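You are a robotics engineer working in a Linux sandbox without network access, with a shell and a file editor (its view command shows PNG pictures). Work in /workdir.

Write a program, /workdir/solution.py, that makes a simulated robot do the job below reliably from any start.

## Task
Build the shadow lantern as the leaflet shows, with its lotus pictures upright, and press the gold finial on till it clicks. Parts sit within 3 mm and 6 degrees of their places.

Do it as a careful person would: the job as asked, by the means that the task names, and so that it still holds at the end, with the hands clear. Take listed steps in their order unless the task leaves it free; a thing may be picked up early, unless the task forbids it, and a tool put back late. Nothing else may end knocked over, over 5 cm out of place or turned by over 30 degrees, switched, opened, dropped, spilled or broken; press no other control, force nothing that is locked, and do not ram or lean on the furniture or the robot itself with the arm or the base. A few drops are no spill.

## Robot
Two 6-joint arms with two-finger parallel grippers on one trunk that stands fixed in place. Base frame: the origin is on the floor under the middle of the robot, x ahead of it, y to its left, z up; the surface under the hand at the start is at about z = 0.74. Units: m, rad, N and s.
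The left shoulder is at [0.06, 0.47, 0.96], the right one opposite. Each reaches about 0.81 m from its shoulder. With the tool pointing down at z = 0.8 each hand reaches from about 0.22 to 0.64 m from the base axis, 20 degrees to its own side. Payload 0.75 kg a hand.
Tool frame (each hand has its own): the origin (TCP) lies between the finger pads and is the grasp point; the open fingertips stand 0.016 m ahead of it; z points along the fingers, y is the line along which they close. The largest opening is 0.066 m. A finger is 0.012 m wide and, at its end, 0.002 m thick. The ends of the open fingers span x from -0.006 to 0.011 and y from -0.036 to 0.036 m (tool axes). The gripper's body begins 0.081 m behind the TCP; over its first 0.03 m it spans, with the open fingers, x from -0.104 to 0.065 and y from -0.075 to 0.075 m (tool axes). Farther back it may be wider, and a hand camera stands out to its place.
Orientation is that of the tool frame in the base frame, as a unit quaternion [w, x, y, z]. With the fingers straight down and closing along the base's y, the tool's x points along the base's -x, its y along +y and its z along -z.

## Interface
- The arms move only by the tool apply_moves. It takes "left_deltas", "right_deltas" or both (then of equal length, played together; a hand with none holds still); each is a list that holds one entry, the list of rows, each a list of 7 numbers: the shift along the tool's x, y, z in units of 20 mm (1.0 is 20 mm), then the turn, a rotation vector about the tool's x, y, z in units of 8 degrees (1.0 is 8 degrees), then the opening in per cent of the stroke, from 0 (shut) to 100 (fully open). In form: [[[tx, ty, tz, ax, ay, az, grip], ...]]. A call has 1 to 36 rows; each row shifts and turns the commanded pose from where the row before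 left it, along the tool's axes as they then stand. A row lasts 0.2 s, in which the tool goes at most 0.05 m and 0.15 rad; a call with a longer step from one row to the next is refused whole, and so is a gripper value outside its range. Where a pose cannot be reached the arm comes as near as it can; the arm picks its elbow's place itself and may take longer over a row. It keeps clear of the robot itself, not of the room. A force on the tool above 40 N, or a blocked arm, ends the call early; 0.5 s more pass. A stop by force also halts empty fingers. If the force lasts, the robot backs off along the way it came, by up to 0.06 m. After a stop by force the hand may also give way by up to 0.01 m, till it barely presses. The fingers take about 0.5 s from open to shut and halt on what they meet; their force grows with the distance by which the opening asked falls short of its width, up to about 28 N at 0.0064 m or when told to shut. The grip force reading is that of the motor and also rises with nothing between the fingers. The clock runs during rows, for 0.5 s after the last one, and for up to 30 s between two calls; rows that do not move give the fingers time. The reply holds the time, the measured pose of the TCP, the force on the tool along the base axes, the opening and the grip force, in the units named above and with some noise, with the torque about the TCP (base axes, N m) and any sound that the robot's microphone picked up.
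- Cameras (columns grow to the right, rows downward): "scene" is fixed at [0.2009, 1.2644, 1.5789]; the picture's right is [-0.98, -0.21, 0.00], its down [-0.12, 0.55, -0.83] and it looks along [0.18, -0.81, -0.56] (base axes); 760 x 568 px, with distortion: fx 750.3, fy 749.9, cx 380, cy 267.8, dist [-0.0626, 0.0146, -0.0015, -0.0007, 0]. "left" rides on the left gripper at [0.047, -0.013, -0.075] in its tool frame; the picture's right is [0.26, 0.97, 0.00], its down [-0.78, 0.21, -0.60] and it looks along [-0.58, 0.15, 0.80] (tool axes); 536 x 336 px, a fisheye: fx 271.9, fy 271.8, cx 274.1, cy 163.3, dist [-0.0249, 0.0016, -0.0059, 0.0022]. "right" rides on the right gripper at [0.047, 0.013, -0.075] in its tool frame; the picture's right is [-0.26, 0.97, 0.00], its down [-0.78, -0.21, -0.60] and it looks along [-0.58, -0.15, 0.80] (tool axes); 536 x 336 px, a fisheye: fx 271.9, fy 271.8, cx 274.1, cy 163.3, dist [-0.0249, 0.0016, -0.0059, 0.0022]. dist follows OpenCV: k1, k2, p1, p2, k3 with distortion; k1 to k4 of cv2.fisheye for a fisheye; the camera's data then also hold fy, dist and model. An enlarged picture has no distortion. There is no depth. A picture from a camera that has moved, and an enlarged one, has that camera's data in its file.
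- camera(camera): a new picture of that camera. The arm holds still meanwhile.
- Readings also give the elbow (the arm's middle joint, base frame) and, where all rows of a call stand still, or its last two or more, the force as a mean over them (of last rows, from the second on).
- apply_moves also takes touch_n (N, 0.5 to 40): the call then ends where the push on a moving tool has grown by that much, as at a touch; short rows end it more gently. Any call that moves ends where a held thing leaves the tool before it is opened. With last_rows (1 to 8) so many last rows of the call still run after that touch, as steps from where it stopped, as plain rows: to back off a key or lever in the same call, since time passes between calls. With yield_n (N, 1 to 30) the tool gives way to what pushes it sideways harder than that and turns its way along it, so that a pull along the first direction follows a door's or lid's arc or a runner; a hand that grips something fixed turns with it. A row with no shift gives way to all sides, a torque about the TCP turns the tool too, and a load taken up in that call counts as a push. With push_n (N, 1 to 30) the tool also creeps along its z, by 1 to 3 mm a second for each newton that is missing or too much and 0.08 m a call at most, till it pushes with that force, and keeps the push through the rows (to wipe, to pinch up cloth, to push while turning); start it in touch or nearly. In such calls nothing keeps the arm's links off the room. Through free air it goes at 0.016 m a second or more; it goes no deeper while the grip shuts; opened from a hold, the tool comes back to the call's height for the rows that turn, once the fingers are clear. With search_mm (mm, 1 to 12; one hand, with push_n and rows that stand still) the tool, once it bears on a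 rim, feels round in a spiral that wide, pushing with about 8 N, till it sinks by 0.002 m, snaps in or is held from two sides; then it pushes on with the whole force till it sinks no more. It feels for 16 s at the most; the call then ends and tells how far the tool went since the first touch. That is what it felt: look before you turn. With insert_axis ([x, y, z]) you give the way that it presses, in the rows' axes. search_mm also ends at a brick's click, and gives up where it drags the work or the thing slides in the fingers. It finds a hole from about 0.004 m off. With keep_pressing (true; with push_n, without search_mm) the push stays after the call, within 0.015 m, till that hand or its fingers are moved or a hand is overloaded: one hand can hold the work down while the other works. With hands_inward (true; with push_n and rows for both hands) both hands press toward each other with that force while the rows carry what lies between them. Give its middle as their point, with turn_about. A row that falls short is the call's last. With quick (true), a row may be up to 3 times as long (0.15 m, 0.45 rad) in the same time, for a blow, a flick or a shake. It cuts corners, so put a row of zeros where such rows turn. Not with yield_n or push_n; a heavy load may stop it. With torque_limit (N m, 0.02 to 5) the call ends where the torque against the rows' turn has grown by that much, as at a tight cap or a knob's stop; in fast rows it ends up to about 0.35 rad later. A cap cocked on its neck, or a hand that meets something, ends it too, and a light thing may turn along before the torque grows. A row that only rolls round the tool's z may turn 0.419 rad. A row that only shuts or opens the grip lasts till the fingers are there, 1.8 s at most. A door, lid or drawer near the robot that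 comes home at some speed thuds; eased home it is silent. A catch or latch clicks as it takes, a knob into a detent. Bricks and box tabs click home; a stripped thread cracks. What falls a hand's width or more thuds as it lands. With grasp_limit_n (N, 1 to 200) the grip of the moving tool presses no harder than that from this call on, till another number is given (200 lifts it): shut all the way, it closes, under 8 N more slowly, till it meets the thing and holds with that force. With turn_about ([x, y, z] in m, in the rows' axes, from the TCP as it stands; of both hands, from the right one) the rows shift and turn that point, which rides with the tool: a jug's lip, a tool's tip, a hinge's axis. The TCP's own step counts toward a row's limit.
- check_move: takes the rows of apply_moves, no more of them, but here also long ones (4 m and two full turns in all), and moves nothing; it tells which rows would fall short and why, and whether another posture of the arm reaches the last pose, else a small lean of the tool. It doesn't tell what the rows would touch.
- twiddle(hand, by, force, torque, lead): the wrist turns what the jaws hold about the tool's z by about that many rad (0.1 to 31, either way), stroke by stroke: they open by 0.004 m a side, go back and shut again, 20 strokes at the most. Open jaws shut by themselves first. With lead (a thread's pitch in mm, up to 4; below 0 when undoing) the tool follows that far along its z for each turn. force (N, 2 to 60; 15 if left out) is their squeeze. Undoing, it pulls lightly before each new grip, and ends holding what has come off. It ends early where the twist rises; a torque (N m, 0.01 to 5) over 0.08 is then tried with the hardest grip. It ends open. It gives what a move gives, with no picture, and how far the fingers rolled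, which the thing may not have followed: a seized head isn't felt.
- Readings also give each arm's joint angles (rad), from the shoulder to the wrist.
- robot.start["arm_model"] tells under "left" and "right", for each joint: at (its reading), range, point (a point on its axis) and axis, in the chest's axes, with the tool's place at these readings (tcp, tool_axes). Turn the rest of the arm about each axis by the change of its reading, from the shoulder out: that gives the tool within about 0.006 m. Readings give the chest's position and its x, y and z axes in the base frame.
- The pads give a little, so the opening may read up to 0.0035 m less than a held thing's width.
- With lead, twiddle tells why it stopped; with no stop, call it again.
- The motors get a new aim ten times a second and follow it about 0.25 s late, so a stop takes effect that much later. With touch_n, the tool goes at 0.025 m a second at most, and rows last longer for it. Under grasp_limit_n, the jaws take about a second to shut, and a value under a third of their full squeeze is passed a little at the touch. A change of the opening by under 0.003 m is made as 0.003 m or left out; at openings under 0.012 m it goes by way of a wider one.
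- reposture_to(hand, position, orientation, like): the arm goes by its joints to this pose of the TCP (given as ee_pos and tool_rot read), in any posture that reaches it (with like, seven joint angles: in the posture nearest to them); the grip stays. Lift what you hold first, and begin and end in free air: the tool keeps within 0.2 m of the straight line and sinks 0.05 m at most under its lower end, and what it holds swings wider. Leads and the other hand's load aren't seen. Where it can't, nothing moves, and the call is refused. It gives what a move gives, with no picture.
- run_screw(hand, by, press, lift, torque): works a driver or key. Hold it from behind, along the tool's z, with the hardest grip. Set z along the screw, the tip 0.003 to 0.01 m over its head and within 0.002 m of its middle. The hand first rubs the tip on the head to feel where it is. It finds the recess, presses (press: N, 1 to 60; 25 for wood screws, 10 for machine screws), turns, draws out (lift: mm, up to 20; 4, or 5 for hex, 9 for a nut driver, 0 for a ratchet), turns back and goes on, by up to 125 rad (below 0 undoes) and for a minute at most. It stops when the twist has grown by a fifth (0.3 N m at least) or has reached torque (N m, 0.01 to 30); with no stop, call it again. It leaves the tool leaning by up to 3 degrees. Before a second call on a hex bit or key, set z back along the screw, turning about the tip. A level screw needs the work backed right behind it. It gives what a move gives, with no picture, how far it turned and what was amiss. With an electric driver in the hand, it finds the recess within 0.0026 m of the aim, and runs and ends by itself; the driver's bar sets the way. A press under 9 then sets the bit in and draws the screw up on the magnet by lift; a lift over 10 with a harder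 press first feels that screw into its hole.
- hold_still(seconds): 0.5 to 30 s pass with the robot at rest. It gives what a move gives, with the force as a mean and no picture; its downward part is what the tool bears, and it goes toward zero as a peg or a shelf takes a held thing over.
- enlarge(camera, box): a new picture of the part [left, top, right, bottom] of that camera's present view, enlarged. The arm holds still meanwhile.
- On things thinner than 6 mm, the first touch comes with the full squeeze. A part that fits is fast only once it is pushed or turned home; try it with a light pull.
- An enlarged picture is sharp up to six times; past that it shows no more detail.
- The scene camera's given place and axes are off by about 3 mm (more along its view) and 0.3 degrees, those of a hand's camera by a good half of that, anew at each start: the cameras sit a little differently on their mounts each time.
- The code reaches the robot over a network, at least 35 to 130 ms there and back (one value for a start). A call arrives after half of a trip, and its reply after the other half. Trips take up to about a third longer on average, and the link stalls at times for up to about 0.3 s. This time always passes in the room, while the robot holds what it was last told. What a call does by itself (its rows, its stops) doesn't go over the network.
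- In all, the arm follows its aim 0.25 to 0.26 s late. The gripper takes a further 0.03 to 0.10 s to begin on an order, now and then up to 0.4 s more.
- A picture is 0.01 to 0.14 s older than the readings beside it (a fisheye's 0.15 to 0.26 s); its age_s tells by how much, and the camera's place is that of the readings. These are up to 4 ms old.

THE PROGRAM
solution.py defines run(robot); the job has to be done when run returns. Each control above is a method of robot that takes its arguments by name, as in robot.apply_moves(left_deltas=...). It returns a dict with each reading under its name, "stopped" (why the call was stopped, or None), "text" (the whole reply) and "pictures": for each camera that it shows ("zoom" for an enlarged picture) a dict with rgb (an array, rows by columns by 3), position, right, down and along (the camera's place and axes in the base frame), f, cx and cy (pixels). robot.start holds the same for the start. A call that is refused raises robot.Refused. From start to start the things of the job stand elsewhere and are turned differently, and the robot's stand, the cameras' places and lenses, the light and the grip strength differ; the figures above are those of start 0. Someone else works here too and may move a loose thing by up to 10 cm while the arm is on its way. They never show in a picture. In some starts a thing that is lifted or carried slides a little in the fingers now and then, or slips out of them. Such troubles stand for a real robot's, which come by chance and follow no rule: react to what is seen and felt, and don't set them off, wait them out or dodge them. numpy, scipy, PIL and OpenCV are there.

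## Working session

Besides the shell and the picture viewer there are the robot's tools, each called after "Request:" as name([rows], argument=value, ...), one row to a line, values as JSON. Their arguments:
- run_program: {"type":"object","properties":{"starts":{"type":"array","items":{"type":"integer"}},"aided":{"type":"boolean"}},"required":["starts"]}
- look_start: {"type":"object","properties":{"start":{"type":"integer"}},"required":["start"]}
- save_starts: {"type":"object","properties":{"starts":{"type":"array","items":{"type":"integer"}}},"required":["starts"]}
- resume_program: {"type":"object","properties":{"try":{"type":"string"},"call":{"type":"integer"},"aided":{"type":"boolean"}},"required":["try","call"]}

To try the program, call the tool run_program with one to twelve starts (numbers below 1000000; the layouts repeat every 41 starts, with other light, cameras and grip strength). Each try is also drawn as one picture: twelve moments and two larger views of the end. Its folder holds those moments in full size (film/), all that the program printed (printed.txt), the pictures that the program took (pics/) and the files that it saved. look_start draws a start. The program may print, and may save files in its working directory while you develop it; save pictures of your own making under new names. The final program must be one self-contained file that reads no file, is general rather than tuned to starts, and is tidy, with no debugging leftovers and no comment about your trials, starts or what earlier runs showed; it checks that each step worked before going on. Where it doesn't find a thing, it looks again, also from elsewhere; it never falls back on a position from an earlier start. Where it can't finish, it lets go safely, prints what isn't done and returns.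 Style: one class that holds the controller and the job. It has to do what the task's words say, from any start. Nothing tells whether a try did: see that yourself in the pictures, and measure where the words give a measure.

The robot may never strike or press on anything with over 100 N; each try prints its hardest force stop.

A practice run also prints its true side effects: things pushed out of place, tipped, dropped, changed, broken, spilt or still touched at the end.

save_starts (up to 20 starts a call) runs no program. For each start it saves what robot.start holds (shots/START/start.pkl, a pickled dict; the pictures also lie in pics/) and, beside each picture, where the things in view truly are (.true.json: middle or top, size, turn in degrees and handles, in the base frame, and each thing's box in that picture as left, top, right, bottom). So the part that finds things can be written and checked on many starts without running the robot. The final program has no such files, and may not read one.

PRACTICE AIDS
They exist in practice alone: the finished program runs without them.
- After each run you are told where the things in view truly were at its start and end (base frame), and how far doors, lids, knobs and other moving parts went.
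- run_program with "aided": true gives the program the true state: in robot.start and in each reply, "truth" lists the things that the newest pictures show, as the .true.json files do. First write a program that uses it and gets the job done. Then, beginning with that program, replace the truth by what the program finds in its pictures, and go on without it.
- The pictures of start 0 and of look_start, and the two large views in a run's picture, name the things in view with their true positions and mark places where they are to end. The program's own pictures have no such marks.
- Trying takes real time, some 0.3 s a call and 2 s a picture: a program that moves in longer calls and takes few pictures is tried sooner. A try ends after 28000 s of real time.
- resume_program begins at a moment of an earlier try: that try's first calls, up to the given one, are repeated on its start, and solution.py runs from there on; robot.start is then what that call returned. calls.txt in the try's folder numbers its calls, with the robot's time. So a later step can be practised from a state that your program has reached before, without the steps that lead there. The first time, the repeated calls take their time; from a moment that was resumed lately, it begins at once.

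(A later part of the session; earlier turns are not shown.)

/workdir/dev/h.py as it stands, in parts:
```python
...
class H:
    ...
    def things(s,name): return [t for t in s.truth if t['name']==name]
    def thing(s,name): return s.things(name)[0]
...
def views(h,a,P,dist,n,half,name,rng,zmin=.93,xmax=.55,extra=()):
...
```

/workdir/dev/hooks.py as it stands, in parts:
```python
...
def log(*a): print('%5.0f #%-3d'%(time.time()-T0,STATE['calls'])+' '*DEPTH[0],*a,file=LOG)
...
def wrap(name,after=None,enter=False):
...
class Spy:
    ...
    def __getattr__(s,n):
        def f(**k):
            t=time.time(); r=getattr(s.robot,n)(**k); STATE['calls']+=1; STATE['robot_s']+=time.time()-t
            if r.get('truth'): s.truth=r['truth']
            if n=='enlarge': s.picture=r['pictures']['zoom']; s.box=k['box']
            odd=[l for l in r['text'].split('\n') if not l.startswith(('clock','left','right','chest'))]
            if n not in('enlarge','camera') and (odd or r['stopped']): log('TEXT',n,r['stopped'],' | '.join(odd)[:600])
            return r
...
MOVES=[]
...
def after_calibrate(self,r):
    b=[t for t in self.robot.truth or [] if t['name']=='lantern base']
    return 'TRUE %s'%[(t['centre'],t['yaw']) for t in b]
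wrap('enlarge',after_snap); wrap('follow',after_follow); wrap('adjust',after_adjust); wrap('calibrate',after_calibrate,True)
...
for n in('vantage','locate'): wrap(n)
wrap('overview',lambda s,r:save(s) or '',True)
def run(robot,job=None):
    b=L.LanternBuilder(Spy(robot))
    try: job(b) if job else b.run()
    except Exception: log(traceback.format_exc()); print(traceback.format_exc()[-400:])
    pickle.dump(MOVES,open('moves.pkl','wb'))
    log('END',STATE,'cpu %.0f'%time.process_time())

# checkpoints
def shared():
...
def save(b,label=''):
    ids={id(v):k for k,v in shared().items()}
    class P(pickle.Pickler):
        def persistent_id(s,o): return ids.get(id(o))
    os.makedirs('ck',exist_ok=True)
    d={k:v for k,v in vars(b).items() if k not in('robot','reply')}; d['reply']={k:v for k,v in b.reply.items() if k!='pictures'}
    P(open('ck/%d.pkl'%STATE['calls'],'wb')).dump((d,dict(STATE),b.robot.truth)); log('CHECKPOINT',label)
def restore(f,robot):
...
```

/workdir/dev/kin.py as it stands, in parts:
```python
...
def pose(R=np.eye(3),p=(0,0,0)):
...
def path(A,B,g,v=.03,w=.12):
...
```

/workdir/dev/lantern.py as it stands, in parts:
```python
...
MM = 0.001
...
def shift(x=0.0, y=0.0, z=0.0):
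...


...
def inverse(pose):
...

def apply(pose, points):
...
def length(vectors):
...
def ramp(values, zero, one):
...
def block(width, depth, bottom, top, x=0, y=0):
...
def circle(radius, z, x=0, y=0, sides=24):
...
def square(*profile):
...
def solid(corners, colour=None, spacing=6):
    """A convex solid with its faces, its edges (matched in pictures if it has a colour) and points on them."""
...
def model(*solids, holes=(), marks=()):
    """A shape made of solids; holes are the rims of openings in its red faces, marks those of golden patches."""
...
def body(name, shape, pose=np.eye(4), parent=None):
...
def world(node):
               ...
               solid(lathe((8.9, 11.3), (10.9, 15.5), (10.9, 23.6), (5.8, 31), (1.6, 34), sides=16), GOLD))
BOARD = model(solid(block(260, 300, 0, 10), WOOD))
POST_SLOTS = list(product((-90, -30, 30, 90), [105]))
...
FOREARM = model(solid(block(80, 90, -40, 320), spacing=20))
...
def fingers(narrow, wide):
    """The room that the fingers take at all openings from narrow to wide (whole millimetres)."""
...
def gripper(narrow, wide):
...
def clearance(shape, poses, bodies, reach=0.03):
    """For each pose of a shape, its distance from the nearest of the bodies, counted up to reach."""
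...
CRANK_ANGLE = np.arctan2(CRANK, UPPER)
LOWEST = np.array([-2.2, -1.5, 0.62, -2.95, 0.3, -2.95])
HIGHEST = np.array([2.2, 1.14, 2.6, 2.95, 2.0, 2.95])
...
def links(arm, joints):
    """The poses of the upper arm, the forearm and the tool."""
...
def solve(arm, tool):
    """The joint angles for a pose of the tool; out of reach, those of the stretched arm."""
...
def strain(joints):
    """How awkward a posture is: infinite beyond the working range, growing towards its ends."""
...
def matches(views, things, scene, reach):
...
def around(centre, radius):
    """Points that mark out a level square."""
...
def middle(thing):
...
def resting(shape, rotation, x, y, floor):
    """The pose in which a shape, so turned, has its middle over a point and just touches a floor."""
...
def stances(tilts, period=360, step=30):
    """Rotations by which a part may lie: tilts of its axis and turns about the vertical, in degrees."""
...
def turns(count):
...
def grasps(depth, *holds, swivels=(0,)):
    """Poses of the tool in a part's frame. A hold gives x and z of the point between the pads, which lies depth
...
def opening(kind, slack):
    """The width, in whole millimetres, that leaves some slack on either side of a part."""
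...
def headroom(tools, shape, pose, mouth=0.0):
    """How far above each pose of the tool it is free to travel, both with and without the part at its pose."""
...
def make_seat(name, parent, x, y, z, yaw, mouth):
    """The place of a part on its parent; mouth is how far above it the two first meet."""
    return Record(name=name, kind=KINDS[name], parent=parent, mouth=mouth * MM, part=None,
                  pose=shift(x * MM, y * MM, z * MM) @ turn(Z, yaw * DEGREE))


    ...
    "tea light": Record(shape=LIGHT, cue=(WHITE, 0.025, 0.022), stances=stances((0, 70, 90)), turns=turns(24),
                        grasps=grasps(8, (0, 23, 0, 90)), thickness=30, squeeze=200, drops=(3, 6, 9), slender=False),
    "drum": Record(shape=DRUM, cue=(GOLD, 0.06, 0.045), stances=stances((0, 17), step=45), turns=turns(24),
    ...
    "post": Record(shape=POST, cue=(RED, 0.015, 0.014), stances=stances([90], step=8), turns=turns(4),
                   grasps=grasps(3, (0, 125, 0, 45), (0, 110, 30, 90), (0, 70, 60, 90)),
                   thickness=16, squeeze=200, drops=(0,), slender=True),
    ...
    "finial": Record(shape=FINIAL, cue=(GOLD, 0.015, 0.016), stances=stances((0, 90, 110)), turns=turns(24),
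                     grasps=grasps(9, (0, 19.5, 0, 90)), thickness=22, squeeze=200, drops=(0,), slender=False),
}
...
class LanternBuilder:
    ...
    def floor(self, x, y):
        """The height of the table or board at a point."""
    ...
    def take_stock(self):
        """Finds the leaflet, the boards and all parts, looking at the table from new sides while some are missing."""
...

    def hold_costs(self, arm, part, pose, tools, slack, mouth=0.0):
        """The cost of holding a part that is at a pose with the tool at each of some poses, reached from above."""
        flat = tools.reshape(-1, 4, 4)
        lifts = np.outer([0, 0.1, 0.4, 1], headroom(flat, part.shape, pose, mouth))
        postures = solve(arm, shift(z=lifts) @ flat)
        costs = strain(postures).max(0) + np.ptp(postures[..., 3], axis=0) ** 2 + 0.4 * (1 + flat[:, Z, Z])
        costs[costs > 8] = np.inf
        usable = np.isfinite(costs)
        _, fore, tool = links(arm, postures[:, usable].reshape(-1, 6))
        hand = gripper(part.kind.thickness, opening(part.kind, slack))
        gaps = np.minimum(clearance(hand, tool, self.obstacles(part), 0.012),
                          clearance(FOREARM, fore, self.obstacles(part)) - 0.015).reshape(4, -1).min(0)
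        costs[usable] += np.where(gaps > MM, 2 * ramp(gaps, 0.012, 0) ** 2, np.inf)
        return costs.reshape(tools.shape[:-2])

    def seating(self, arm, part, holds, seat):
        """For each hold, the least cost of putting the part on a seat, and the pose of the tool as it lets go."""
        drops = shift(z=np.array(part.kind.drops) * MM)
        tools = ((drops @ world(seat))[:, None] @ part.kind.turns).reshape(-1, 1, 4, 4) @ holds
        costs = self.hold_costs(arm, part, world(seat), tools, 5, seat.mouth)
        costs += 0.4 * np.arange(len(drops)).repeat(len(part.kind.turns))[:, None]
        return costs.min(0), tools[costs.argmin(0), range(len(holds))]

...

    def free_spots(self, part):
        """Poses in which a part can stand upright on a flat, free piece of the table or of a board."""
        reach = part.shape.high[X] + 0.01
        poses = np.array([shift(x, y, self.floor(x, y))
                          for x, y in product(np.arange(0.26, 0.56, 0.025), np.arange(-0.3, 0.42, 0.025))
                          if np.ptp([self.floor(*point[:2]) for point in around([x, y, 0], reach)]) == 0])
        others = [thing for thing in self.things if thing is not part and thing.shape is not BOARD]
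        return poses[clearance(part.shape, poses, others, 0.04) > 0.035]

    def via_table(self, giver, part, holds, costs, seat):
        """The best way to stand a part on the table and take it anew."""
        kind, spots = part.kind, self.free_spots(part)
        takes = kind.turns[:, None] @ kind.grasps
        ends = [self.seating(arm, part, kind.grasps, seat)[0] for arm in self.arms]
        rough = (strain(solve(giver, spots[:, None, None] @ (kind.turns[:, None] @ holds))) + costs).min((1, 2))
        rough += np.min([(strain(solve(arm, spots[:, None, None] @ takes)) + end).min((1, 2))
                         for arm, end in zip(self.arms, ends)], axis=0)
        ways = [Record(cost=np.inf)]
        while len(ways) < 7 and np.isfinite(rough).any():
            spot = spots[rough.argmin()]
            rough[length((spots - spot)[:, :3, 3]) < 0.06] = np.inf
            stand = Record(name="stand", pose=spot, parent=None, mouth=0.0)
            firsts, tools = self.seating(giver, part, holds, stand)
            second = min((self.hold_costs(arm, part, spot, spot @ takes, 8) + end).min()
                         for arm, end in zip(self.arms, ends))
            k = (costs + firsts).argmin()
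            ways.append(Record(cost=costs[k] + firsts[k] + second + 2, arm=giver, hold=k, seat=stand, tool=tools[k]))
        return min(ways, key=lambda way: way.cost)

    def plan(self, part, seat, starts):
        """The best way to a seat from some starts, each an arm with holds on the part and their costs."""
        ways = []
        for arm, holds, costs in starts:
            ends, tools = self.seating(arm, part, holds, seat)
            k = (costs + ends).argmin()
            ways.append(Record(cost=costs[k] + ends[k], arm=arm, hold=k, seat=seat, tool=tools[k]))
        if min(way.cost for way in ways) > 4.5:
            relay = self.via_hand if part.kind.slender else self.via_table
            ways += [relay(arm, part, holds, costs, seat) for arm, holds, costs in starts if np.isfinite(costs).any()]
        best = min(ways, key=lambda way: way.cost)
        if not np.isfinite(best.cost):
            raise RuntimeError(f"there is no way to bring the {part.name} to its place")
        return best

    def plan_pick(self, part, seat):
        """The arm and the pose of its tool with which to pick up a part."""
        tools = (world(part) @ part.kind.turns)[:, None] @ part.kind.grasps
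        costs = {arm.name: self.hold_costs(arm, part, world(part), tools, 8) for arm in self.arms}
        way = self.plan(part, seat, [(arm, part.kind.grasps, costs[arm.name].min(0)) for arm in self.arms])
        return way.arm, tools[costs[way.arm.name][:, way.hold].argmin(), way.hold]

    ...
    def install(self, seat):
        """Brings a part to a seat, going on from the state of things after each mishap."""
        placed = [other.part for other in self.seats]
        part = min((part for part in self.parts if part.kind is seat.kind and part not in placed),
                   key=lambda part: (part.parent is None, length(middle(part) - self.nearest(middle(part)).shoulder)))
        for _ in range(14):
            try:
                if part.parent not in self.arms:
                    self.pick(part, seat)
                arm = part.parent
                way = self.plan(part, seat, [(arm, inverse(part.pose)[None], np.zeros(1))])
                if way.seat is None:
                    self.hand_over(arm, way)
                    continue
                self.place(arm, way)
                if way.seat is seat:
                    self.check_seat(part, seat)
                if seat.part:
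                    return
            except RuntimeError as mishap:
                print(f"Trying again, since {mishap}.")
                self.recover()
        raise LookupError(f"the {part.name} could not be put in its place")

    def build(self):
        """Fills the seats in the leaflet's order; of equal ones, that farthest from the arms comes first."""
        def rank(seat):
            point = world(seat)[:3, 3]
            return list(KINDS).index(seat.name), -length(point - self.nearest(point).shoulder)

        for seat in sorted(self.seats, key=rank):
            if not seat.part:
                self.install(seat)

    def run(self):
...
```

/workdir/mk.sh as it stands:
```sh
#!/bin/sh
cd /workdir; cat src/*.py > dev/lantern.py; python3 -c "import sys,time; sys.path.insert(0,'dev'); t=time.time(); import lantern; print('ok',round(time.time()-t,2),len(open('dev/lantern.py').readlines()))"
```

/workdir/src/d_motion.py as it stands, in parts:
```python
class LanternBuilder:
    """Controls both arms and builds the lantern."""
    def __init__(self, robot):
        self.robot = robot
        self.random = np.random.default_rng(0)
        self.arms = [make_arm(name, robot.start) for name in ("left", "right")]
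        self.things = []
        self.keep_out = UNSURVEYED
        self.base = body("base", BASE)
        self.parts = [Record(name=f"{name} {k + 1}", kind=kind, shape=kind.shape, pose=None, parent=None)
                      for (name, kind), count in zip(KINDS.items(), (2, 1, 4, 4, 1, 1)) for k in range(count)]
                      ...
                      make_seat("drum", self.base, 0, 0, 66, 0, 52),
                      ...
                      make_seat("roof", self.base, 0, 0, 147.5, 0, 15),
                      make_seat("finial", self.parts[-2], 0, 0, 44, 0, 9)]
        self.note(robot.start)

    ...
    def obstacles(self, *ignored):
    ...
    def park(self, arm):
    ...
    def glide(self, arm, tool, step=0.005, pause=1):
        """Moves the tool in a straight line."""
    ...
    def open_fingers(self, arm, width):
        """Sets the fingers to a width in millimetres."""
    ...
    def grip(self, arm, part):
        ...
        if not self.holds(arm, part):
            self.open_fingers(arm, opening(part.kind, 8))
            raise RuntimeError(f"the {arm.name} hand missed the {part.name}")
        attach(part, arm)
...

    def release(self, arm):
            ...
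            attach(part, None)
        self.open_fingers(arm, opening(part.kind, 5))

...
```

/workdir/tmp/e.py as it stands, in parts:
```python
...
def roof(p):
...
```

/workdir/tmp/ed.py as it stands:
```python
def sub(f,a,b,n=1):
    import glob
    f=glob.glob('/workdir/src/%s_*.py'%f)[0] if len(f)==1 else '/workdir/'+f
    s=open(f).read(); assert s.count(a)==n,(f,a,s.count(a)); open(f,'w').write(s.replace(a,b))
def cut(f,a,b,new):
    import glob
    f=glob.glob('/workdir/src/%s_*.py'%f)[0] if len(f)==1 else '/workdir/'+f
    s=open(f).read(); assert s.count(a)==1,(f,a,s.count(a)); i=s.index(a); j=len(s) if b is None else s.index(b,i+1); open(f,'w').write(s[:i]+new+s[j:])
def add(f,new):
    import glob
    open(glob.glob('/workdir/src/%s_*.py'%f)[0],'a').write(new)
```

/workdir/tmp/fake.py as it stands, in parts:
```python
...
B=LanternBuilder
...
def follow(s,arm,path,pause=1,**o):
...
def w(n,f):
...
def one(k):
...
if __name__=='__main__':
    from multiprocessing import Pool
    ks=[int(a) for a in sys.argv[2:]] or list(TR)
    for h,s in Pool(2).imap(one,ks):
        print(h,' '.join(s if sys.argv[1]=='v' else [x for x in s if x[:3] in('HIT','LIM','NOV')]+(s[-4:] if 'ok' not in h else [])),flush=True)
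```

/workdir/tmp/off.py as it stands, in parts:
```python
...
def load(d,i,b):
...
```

```bash
cd /workdir/tmp; cat > t2.py <<'E'
from fake import *
def diag(b,part,seat):
    tools=(world(part)@part.kind.turns)[:,None]@part.kind.grasps; K=len(part.kind.grasps)
    print('  ',part.name,(middle(part)*1e3).round(),'axis',part.pose[:3,2].round(2).tolist(),'near',[(t.name,round(clearance(part.shape,part.pose[None],[t],.1)[0]*1e3)) for t in b.things if t is not part and clearance(part.shape,part.pose[None],[t],.1)[0]<.07])
    for arm in b.arms:
        c=b.hold_costs(arm,part,world(part),tools,8); e=b.seating(arm,part,part.kind.grasps,seat)[0]
        flat=tools.reshape(-1,4,4); ok=np.isfinite(strain(solve(arm,flat))); hand=gripper(part.kind.thickness,opening(part.kind,8))
        g=clearance(hand,flat,b.obstacles(part),.012)
        print('    ',arm.name,'reach',ok.sum(),'clear',(g>MM).sum(),'both',(ok&(g>MM)).sum(),'best gap %.1f'%(g[ok].max(initial=-1)*1e3),'pick',c.min(0).round(1).tolist() if K<20 else np.isfinite(c).sum(),'seat',e.round(1).tolist() if K<20 else np.isfinite(e).sum())
def pp(o,s,part,seat):
    try: return o(s,part,seat)
    except RuntimeError: diag(s,part,seat); raise
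w('plan_pick',pp)
def vant(o,s,*a,**k): return False
B.look_round=lambda s,*a:[0]; B.sight_load=lambda *a:0
def reach(o,s,arm,q): s.follow(arm,[q])
w('reach',reach)
for k in sys.argv[1:]: print(one(int(k))[0],flush=True)
E
python3 t2.py 1 3 7 12 13 14 15 16 17 18 19 20 23 | sed 's/inf/-/g; s/, / /g' | cut -c1-230
```

```text
   finial 1 [222.  -3. 751.] axis [-0.85 0.53 0.0] near [('base' 52) ('panel 1' 67)]
     left reach 156 clear 0 both 0 best gap -1.0 pick [- - - - - - - - - - - - - -] seat [- - 1.2 1.0 0.7 0.4 0.8 0.7 0.9 0.9 1.0 1.1 1.3 1.5]
     right reach 61 clear 0 both 0 best gap -1.0 pick [- - - - - - - - - - - - - -] seat [- - 0.8 0.3 0.7 0.3 0.7 0.7 0.8 0.9 0.9 1.1 1.3 1.5]
1 FAIL there is no way to bring the finial 1 to its place 356s cpu2
   finial 1 [403. 220. 761.] axis [0.71 -0.71 0.0] near [('post board' 0) ('post  rack' 11)]
     left reach 52 clear 0 both 0 best gap -0.1 pick [- - - - - - - - - - - - - -] seat [- - 0.8 0.4 0.7 0.4 0.8 0.7 0.9 0.9 1.0 1.1 1.3 2.0]
     right reach 0 clear 0 both 0 best gap -1000.0 pick [- - - - - - - - - - - - - -] seat [- - 2.0 1.6 0.7 0.3 0.8 0.7 0.9 0.9 1.0 1.1 1.3 1.5]
3 FAIL there is no way to bring the finial 1 to its place 372s cpu2
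   drum 1 [ 627. -311.  773.] axis [-0.07 0.18 0.98] near [('panel 3' 32) ('panel 4' 31) ('leaflet' 67)]
     left reach 0 clear 52 both 0 best gap -1000.0 pick [- - - - - - - - - - - -] seat [- - 2.0 1.8 0.5 0.1 0.5 0.5 0.6 0.7 0.7 1.0]
     right reach 141 clear 52 both 4 best gap 6.4 pick [- - - - - - - - - - - -] seat [- - 2.1 1.8 0.5 0.1 0.5 0.5 0.6 0.7 0.7 1.0]
7 FAIL there is no way to bring the drum 1 to its place 53s cpu3
   tea light 1 [232.  50. 755.] axis [-0.02 -1.0 0.0] near [('base' 66) ('drum 1' 50) ('panel board' 9)]
     left reach 43 clear 0 both 0 best gap 0.8 pick [- - - - - - - - - - - - - -] seat [2.1 2.1 2.0 2.5 - 3.0 2.3 - - 4.0 - - - -]
     right reach 146 clear 0 both 0 best gap 0.8 pick [- - - - - - - - - - - - - -] seat [- - - - - 2.8 - - - - - - - -]
12 FAIL there is no way to bring the tea light 1 to its place 0s cpu1
   panel 2 [ 494. -239.  809.] axis [-0.03 -0.0 1.0] near [('panel 1' 32) ('panel 3' 66) ('panel 4' 66) ('panel board' 0) ('panel rack' -1)]
     left reach 0 clear 68 both 0 best gap -1000.0 pick 0 seat 0
     right reach 78 clear 68 both 68 best gap 12.0 pick 67 seat 0
13 FAIL there is no way to bring the panel 2 to its place 213s cpu6
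   finial 1 [202. -55. 751.] axis [-0.52 0.86 0.0] near [('panel board' 13)]
     left reach 148 clear 0 both 0 best gap -0.3 pick [- - - - - - - - - - - - - -] seat [2.5 2.5 0.6 0.3 0.6 0.4 0.7 0.7 0.8 0.9 0.9 1.1 1.3 1.5]
     right reach 60 clear 0 both 0 best gap -0.3 pick [- - - - - - - - - - - - - -] seat [- - - - 1.1 0.6 0.8 0.6 0.9 0.9 1.0 1.1 1.3 1.6]
14 FAIL there is no way to bring the finial 1 to its place 370s cpu3
   tea light 1 [ 627. -201.  755.] axis [-1.0 -0.0 0.0] near [('panel 3' 53) ('panel 4' 50) ('panel board' 19) ('panel rack' 45) ('leaflet' 61)]
     left reach 0 clear 1 both 0 best gap -1000.0 pick [- - - - - - - - - - - - - -] seat [2.6 2.6 2.1 2.1 2.2 2.8 2.1 - - 3.3 - - - -]
     right reach 62 clear 1 both 0 best gap -0.1 pick [- - - - - - - - - - - - - -] seat [- - - - - - - - - - - - - -]
15 FAIL there is no way to bring the tea light 1 to its place 52s cpu3
   tea light 1 [330. -45. 755.] axis [0.14 -0.99 0.0] near [('tea light 2' 65) ('drum 1' 37) ('panel board' 18)]
     left reach 6 clear 0 both 0 best gap 0.8 pick [- - - - - - - - - - - - - -] seat [- - - - - - 3.5 - - 4.3 - - - -]
     right reach 155 clear 0 both 0 best gap 0.8 pick [- - - - - - - - - - - - - -] seat [- - - - - - - - - - - - - -]
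16 FAIL there is no way to bring the tea light 1 to its place 0s cpu0
   tea light 2 [ 592. -410.  755.] axis [-1.0 0.02 0.0] near [('panel 4' 51) ('panel board' 20) ('panel rack' 45)]
     left reach 0 clear 1 both 0 best gap -1000.0 pick [- - - - - - - - - - - - - -] seat [- - - - - - 4.4 - - - - - - -]
     right reach 159 clear 1 both 1 best gap 7.0 pick [- - - - - - - - - - - - 0.5 -] seat [2.6 2.6 2.2 2.3 2.4 2.7 3.7 - - - - - - -]
17 FAIL there is no way to bring the tea light 2 to its place 25s cpu4
   tea light 2 [ 628. -113.  764.] axis [0.0 0.0 1.0] near [('panel board' 39) ('panel rack' 65) ('leaflet' 6)]
     left reach 0 clear 15 both 0 best gap -1000.0 pick [- - - - - - - - - - - - - -] seat [2.4 2.4 2.1 2.1 2.1 2.8 2.0 - - 3.2 - - - -]
     right reach 33 clear 15 both 0 best gap -0.5 pick [- - - - - - - - - - - - - -] seat [- - - - - - - - - - - - - -]
18 FAIL there is no way to bring the tea light 2 to its place 27s cpu1
   finial 1 [356. 175. 753.] axis [-0.91 -0.13 -0.39] near [('base' 54) ('post 4' 67) ('post board' 4) ('post  rack' 58)]
     left reach 69 clear 0 both 0 best gap -0.1 pick [- - - - - - - - - - - - - -] seat [2.2 2.2 0.7 0.3 0.7 0.4 0.7 0.7 0.8 0.9 1.0 1.1 1.3 1.5]
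     right reach 4 clear 0 both 0 best gap -4.1 pick [- - - - - - - - - - - - - -] seat [- - 1.2 0.8 0.7 0.4 0.8 0.7 0.8 0.9 1.0 1.1 1.3 1.5]
19 FAIL there is no way to bring the finial 1 to its place 395s cpu5
   finial 1 [224.  94. 751.] axis [0.95 0.31 0.0] near [('base' 24) ('post 4' 39) ('panel 1' 45) ('panel 3' 52) ('post board' 41)]
     left reach 102 clear 0 both 0 best gap -1.0 pick [- - - - - - - - - - - - - -] seat [0.9 0.9 0.6 0.3 0.6 0.3 0.7 0.7 0.8 0.9 0.9 1.1 1.3 1.5]
     right reach 20 clear 0 both 0 best gap -1.2 pick [- - - - - - - - - - - - - -] seat [- - 1.3 0.9 0.7 0.4 0.8 0.7 0.8 0.9 1.0 1.1 1.3 1.5]
20 FAIL there is no way to bring the finial 1 to its place 358s cpu7
   tea light 2 [ 265. -343.  755.] axis [-0.02 -1.0 0.0] near [('panel board' 15)]
     left reach 0 clear 9 both 0 best gap -1000.0 pick [- - - - - - - - - - - - - -] seat [2.1 2.1 2.7 2.7 2.9 3.0 2.2 - - 3.5 - - - -]
     right reach 131 clear 9 both 2 best gap 7.0 pick [- - - - - - - - - - - - 2.6 3.0] seat [- - - - 3.3 2.9 - - - - - - - -]
23 FAIL there is no way to bring the tea light 2 to its place 0s cpu2
```

```bash
cd /workdir/tmp; cat > p2.py <<'E'
from ed import *
sub('a',"LOWEST = np.array([-2.2, -1.5, 0.62,","LOWEST = np.array([-2.2, -1.5, 0.5,")
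sub('a',"BOARD = model(","""LANTERN = model(solid(block(126, 126, 27, 147.5)), solid(block(148, 148, 147.5, 163)),
                solid(square((92, 153.5), (23, 180), (23, 191))))
BOARD = model(""")
sub('c',"grasps=grasps(8, (0, 23, 0, 90)), thickness=30, squeeze=200, drops=(3, 6, 9), slender=False),","grasps=grasps(10, (0, 25, 0, 135)), thickness=30, squeeze=200, drops=(3, 7, 11), slender=False),")
sub('c',"grasps(9, (0, 19.5, 0, 90))","grasps(10, (0, 19.5, 0, 135))")
sub('c',"mouth=mouth * MM, part=None,","mouth=mouth * MM, part=None, ready=True,")
sub('d',"""make_seat("finial", self.parts[-2], 0, 0, 44, 0, 9)]""","""make_seat("finial", self.base, 0, 0, 191.5, 0, 9)]
        self.seats[-1].ready = False""")
cut('f',"    def hold_costs(","    def seating(",'''    def hold_costs(self, arm, part, pose, tools, mouth=0.0, extra=()):
        """The cost of holding a part that is at a pose with the tool at each of some poses, reached from above."""
        flat = tools.reshape(-1, 4, 4)
        lifts = np.outer([0, 0.1, 0.4, 1], headroom(flat, part.shape, pose, mouth))
        postures = solve(arm, shift(z=lifts) @ flat)
        costs = strain(postures).max(0) + np.ptp(postures[..., 3], axis=0) ** 2 + 0.4 * (1 + flat[:, Z, Z])
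        costs[costs > 8] = np.inf
        usable = np.isfinite(costs)
        _, fore, tool = links(arm, postures[:, usable].reshape(-1, 6))
        hand, obstacles = gripper(part.kind.thickness, opening(part.kind, 3)), [*self.obstacles(part), *extra]
        gaps = np.minimum(clearance(hand, tool, obstacles, 0.012), clearance(FOREARM, fore, obstacles) - 0.015)
        gaps = gaps.reshape(4, -1).min(0)
        costs[usable] += np.where(gaps > MM, 3 * ramp(gaps, 0.012, 0) ** 3, np.inf)
        return costs.reshape(tools.shape[:-2])

    def widest(self, part, tool):
        """The opening that leaves the most slack round a part without coming too near to anything else."""
        widths = [opening(part.kind, slack) for slack in (8, 7, 6, 5, 4, 3)]
        gaps = [clearance(fingers(width, width), tool[None], self.obstacles(part), 3 * MM)[0] for width in widths]
        return widths[np.argmax(np.round(gaps, 4))]

''')
sub('f',"tools, 5, seat.mouth)","tools, seat.mouth)")
sub('f',"world(part), tools, 8) for arm","world(part), tools) for arm")
cut('f',"    def free_spots(","    def plan(",'''    def free_spots(self, part):
        """Poses in which a part can stand or lie on a flat, free piece of the table or of a board."""
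        rotations = stances((0, 90)) if part.shape.radius < 0.03 else stances([0])
        poses = np.array([resting(part.shape, rotation, x, y, self.floor(x, y))
                          for x, y in product(np.arange(0.26, 0.56, 0.04), np.arange(-0.3, 0.42, 0.04))
                          if np.ptp([self.floor(*point[:2]) for point in around([x, y, 0], part.shape.radius)]) == 0
                          for rotation in rotations])
        others = [thing for thing in self.things if thing is not part and thing.shape is not BOARD]
        return poses[clearance(part.shape, poses, others, 0.04) > 0.035]

    def via_table(self, giver, part, holds, costs, seat):
        """The best way to put a part down on the table and take it anew."""
        kind, spots = part.kind, self.free_spots(part)
        later = [] if seat.ready else [body("lantern", LANTERN, self.base.pose)]

        def rough(arm, grasps, costs):
            usable = np.isfinite(costs)
            tools = spots[:, None, None] @ (kind.turns[::2, None] @ grasps[usable])
            slopes = np.where(tools[..., Z, Z] < -0.6, 1 + tools[..., Z, Z], np.inf)
            return (strain(solve(arm, tools)) + slopes + costs[usable]).min((1, 2), initial=np.inf)

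        ends = [self.seating(arm, part, kind.grasps, seat)[0] for arm in self.arms]
        guesses = rough(giver, holds, costs) + np.min([rough(arm, kind.grasps, end) for arm, end in zip(self.arms, ends)], 0)
        guesses += 3 * ramp(clearance(part.shape, spots, later, 0.12), 0.12, 0.05)
        ways = [Record(cost=np.inf)]
        while len(ways) < 9 and np.isfinite(guesses).any():
            spot = spots[guesses.argmin()]
            guesses[(length((spots - spot)[:, :3, 3]) < 0.06) & (length((spots - spot)[:, :3, Z]) < 0.7)] = np.inf
            stand = Record(name="stand", pose=spot, parent=None, mouth=0.0)
            firsts, tools = self.seating(giver, part, holds, stand)
            second = min((self.hold_costs(arm, part, spot, spot @ kind.turns[:, None] @ kind.grasps, 0, later) + end).min()
                         for arm, end in zip(self.arms, ends))
            k = (costs + firsts).argmin()
            ways.append(Record(cost=costs[k] + firsts[k] + second + 2, arm=giver, hold=k, seat=stand, tool=tools[k]))
        return min(ways, key=lambda way: way.cost)

''')
sub('f',"""        ways = []
        for arm, holds, costs in starts:
            ends""","""        ways = [Record(cost=np.inf)]
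        for arm, holds, costs in starts if seat.ready else ():
            ends""")
sub('g',"""        self.open_fingers(arm, opening(part.kind, 8))
        self.glide(arm, shift(z=clear_of""","""        self.open_fingers(arm, self.widest(part, tool))
        self.glide(arm, shift(z=clear_of""")
sub('d',"self.open_fingers(arm, opening(part.kind, 5))","self.open_fingers(arm, self.widest(part, arm.pose))")
sub('g',"                if seat.part:\n                    return\n","                if seat.part or not seat.ready:\n                    return\n")
sub('g',"""        for seat in sorted(self.seats, key=rank):
            if not seat.part:
                self.install(seat)
""","""        roof, top = self.seats[-2:]
        for seat in sorted(self.seats, key=rank):
            if seat.name == "post" and self.will_be_hemmed_in(self.parts[-1]):
                self.install(top)
            if seat is top and not top.ready:
                top.parent, top.pose, top.ready = roof.part, inverse(roof.pose) @ top.pose, True
            if not seat.part:
                self.install(seat)
""")
add('f','''
    def will_be_hemmed_in(self, part):
        """Whether the finished lantern would make it much harder to pick up a part."""
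        tools = (world(part) @ part.kind.turns)[:, None] @ part.kind.grasps
        now, later = (min(self.hold_costs(arm, part, world(part), tools, 0, extra).min() for arm in self.arms)
                      for extra in ([], [body("lantern", LANTERN, self.base.pose)]))
        return later > max(now + 0.5, 2)
''')
sub('tmp/t2.py',"tools,8)","tools)"); sub('tmp/t2.py',"opening(part.kind,8)","opening(part.kind,3)")
sub('tmp/t2.py',"for k in sys.argv[1:]: print(one(int(k))[0],flush=True)","""from multiprocessing import Pool
for h,s in Pool(2).imap(one,[int(k) for k in sys.argv[1:]] or list(TR)):
    t=' '.join(s).split('|')[1:]; print(h,*[x.replace('  ',' ') for x in t if any(y[1:2] in('t','T') or y[:3] in('HIT','LIM') or (y[0] in 'LR' and float(y.lstrip('LRht'))>4) for y in x.split()[1:])],sep='|',flush=True)""")
E
python3 p2.py; ../mk.sh; export OMP_NUM_THREADS=1 OPENBLAS_NUM_THREADS=1; timeout 550 python3 t2.py | sed 's/inf/-/g; s/, / /g' | cut -c1-260
```

```text
ok 0.35 1443
0 ok 400s cpu3
1 ok 398s cpu7| finia Lt5.6 Lt4.6 
2 ok 377s cpu2
3 ok 389s cpu3
4 ok 399s cpu3
5 ok 390s cpu3
6 ok 421s cpu6| tea l Rt3.5 Rt3.2 
7 ok 411s cpu3| tea l L4.3 L2.0 | drum Rt5.4 Rt2.4 
8 ok 386s cpu3
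9 ok 407s cpu3| panel R4.3 R3.6 
10 ok 425s cpu6| tea l Rt3.4 Rt3.3 
11 ok 427s cpu10| tea l Rt5.3 Rt6.2 | tea l R4.6 R2.8 
12 ok 436s cpu13| tea l Lt5.8 Lt5.1 | tea l Rt6.6 Rt5.8 
13 ok 429s cpu8| tea l Lt5.0 Lt4.6 | panel Rh6.4 Rh5.9 L4.2 
14 FAIL there is no way to bring the finial 1 to its place 363s cpu3
15 FAIL there is no way to bring the tea light 1 to its place 25s cpu2| tea l R5.0 R4.4 
16 FAIL there is no way to bring the post 1 to its place 103s cpu3| tea l Lt6.2 Lt5.7 
17 ok 424s cpu7| tea l Rt6.4 Rt6.3 | tea l R4.1 R2.9 
18 FAIL there is no way to bring the tea light 2 to its place 26s cpu1
19 FAIL there is no way to bring the finial 1 to its place 360s cpu4
20 ok 401s cpu6| finia Lt5.5 Lt4.4 
21 ok 401s cpu5| finia Lt7.3 Lt4.8 
22 ok 386s cpu3
23 ok 410s cpu6| tea l R6.0 R3.6 | finia Lt8.3 Lt6.0 
24 ok 415s cpu5| finia Lt5.1 Lt4.3 
25 ok 387s cpu3
26 ok 436s cpu6| tea l Rt4.2 Rt5.3 
28 ok 398s cpu3
   tea light 1 [ 627. -201.  755.] axis [-1.0 -0.0 0.0] near [('panel 3' 53) ('panel 4' 50) ('panel board' 19) ('panel rack' 45) ('leaflet' 61)]
     left reach 0 clear 11 both 0 best gap -1000.0 pick 0 seat 10
     right reach 62 clear 11 both 0 best gap -0.5 pick 0 seat 0
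   post 1 [585. 402. 827.] axis [0.0 0.0 1.0] near [('post 2' 44) ('roof 1' 20)]
     left reach 42 clear 70 both 34 best gap 12.0 pick 32 seat 0
     right reach 0 clear 70 both 0 best gap -1000.0 pick 0 seat 0
   tea light 2 [ 628. -113.  764.] axis [0.0 0.0 1.0] near [('panel board' 39) ('panel rack' 65) ('leaflet' 6)]
     left reach 0 clear 18 both 0 best gap -1000.0 pick 0 seat 10
     right reach 33 clear 18 both 0 best gap -0.8 pick 0 seat 0
   finial 1 [356. 175. 753.] axis [-0.91 -0.13 -0.39] near [('base' 54) ('post 4' 67) ('post board' 4) ('post  rack' 58)]
     left reach 130 clear 0 both 0 best gap -0.0 pick 0 seat 14
     right reach 5 clear 0 both 0 best gap -1.1 pick 0 seat 12
29 ok 386s cpu3
```

```bash
cd /workdir; ls shots/15/pics; python3 - <<'E'
import cv2,numpy as np,pickle
ims=[]
for k in (14,15,16,18,19,7):
    s=pickle.load(open('shots/%d/start.pkl'%k,'rb')); im=s['pictures']['scene']['rgb'][...,::-1]; im=cv2.resize(im[110:520,110:600],None,fx=1.1,fy=1.1).copy(); cv2.putText(im,str(k),(5,25),0,1,(0,255,255),2); ims.append(im)
cv2.imwrite('tmp/m.png',np.vstack([np.hstack(ims[:3]),np.hstack(ims[3:])]))
T=pickle.load(open('tmp/truths.pkl','rb'))
for k in (13,15,16,18): print(k,T[k][0]['centre'],T[k][0]['yaw'])
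print([ (k,t) for k in (19,) for t in T[k] if 'finial' in t['name']])
E
```

```text
000_left.json
000_left.png
000_left.true.json
000_right.json
000_right.png
000_right.true.json
000_scene.json
000_scene.png
000_scene.true.json
13 [0.493, 0.073, 0.799] -99.0
15 [0.5, 0.085, 0.799] -72.0
16 [0.551, 0.057, 0.799] -76.0
18 [0.453, 0.118, 0.799] -74.0
[(19, {'name': 'lantern finial', 'centre': [0.356, 0.175, 0.753], 'size': [0.022, 0.022, 0.034], 'yaw': -82.0, 'tilt': 113, 'foot_top_z': [0.733, 0.772], 'box': [290, 48, 315, 75]})]
```

View /workdir/tmp/m.png

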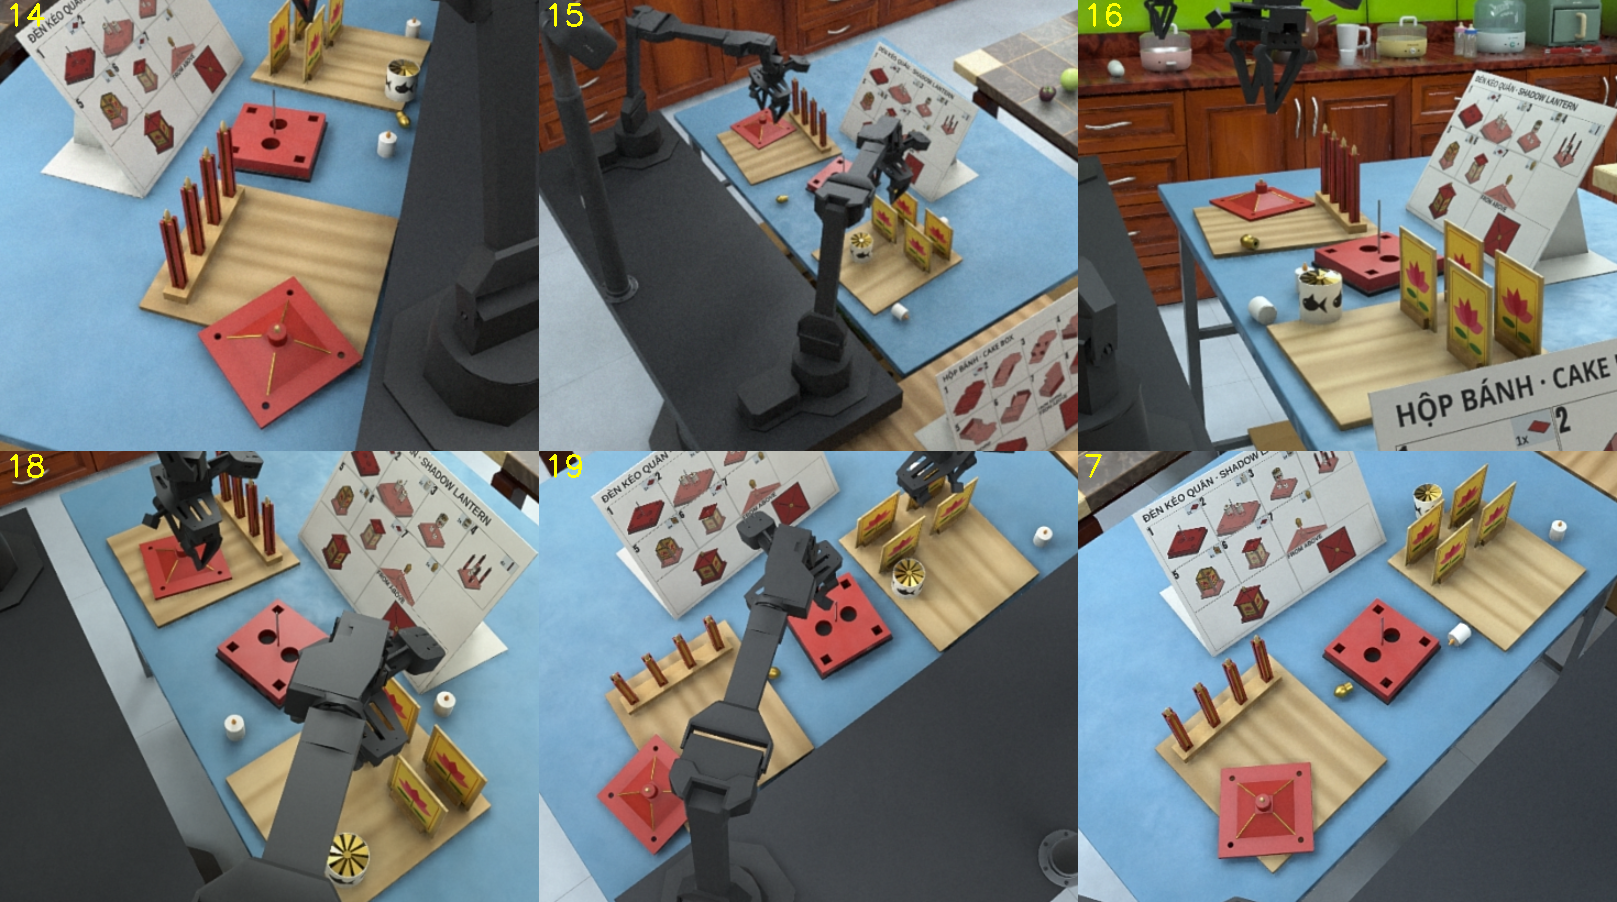

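```bash
cd /workdir/tmp; cat > p3.py <<'E'
from ed import *
sub('c',"(0, 125, 0, 45), (0, 110, 30, 90)","(0, 128, 0, 75), (0, 108, 30, 90)")
cut('dev/hooks.py',"def run(robot,job=None):","# checkpoints",'''def pose_text(T): return '%s ax%s'%(np.round(T[:3,3]*1e3,1),np.round(np.degrees(T[:2,2]),1))
def true_text(self,part):
    c=L.middle(part); ts=[t for t in self.robot.truth or [] if part.name[:-2] in t['name'] and 'board' not in t['name']]
    if not ts: return ''
    t=min(ts,key=lambda t:L.length(t['centre']-c)); return 'mine-true %s tilt %d'%((c-t['centre'])*1e3,t['tilt'])
def overlay(v,things,scene):
    im=(v.image[...,::-1]*255).astype(np.uint8).copy()
    for e in L.matches([v],things,scene,L.MM):
        ok=(e.weights>.3)&(np.abs(e.offsets)<np.maximum(1,.4*L.MM*e.scale))
        for p,o,t in zip(e.pixels,ok,e.telling): cv2.circle(im,tuple(np.round(p*8).astype(int).tolist()),8,((0,255,0) if o else (255,0,255)) if t else ((255,255,0) if o else (128,0,128)),-1,cv2.LINE_AA,3)
    return im
_agree=L.agreement
def agreement(views,things,scene):
    r=_agree(views,things,scene); who=__import__('sys')._getframe(1).f_code.co_name
    if who not in('locate','find_board'): log(' agree',things[0].name,'%.2f'%r,[v.name for v in views])
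    if who!='find_board':
        os.makedirs('o',exist_ok=True); key=(views[-1].name,things[0].name,who)
        if r>BEST.get(key,-1):
            BEST[key]=r; cv2.imwrite('o/%s_%s_%s.jpg'%(views[-1].name,things[0].name.replace(' ',''),who),np.hstack([overlay(v,things,scene) for v in views[:4]]))
    return r
BEST={}; L.agreement=agreement
def way_text(s,w,*a): return 'cost %.1f %s %s tool z %s'%(w.cost,w.arm.name,'hand' if w.seat is None else w.seat.name,np.round(w.tool[:3,2],2).tolist())
wrap('plan',way_text)
wrap('examine',lambda s,r,arm,part,*a:pose_text(part.pose)+' '+true_text(s,part))
wrap('find_board'); wrap('find_leaflet',lambda s,r,*a:pose_text(s.things[-1].pose)); wrap('still_there'); wrap('lower'); wrap('will_be_hemmed_in')
wrap('grip',lambda s,r,arm,part:'w %.1f '%(arm.width*1e3)+pose_text(part.pose))
wrap('release',lambda s,r,arm:'w %.1f '%(arm.width*1e3))
def after_sight(s,r,arm,seat,*a):
    t='inhand '+pose_text(arm.load.pose)
    if seat: t+=' rel '+pose_text(L.inverse(L.world(seat))@L.world(arm.load))+' base '+pose_text(s.base.pose)[:20]+' yaw %.2f'%np.degrees(np.arctan2(*s.base.pose[[1,0],0]))
    return t+' '+true_text(s,arm.load)
wrap('sight_load',after_sight)
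wrap('settle',lambda s,r,arm,tool,tol,point=np.zeros(3):'miss %s'%((L.apply(arm.pose,point)-L.apply(tool,point))[0]*1e3))
wrap('check_seat',lambda s,r,part,seat:'%s %s'%(bool(seat.part),true_text(s,part)))
for n in('pick','place','hand_over','press','recover','search'): wrap(n,lambda *a:None,True)
wrap('take_stock',lambda s,r:save(s) or '',True); wrap('install',lambda s,r,seat:save(s) or '',True)
_print=print
L.print=lambda *a:(log('PRINT',*a),_print(*a))
def run(robot,job=None):
    import glob
    spy=Spy(robot); clock=robot.start['clock']; go=job or L.LanternBuilder.run
    if clock>0:
        f=sorted(glob.glob('/workdir/runs/*/ck/*_%.1f.pkl'%clock))[-1]; b=restore(f,spy); log('resumed',f); go=job or resumed
    else: b=L.LanternBuilder(spy)
    try: go(b)
    except Exception: log(traceback.format_exc()); print(traceback.format_exc()[-300:])
    pickle.dump(MOVES,open('moves.pkl','wb'))
    log('END',STATE,'cpu %.0f'%time.process_time())
def resumed(b):
    if any(p not in b.things and p.pose is None for p in b.parts): b.take_stock()
    b.build()
    for a in b.arms: b.park(a)

''')
sub('dev/hooks.py',"P(open('ck/%d.pkl'%STATE['calls'],'wb'))","P(open('ck/%d_%.1f.pkl'%(STATE['calls'],b.robot.clock),'wb'))")
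sub('dev/hooks.py',"            if r.get('truth')","            s.clock=r.get('clock',getattr(s,'clock',0))\n            if r.get('truth')")
sub('dev/hooks.py',"wrap('overview',lambda s,r:save(s) or '',True)","wrap('overview',lambda s,r:'',True)")
sub('dev/hooks.py',"    return 'TRUE %s'","    save(self)\n    return 'TRUE %s'")
E
python3 p3.py; ../mk.sh; python3 -c "
import sys; sys.path.insert(0,'../dev'); import hooks"; tail -3 ../runs/022_start0/calls.txt
```

```text
ok 0.31 1443
62 117.9 s enlarge
63 118.0 s enlarge
64 122.2 s apply_moves
```

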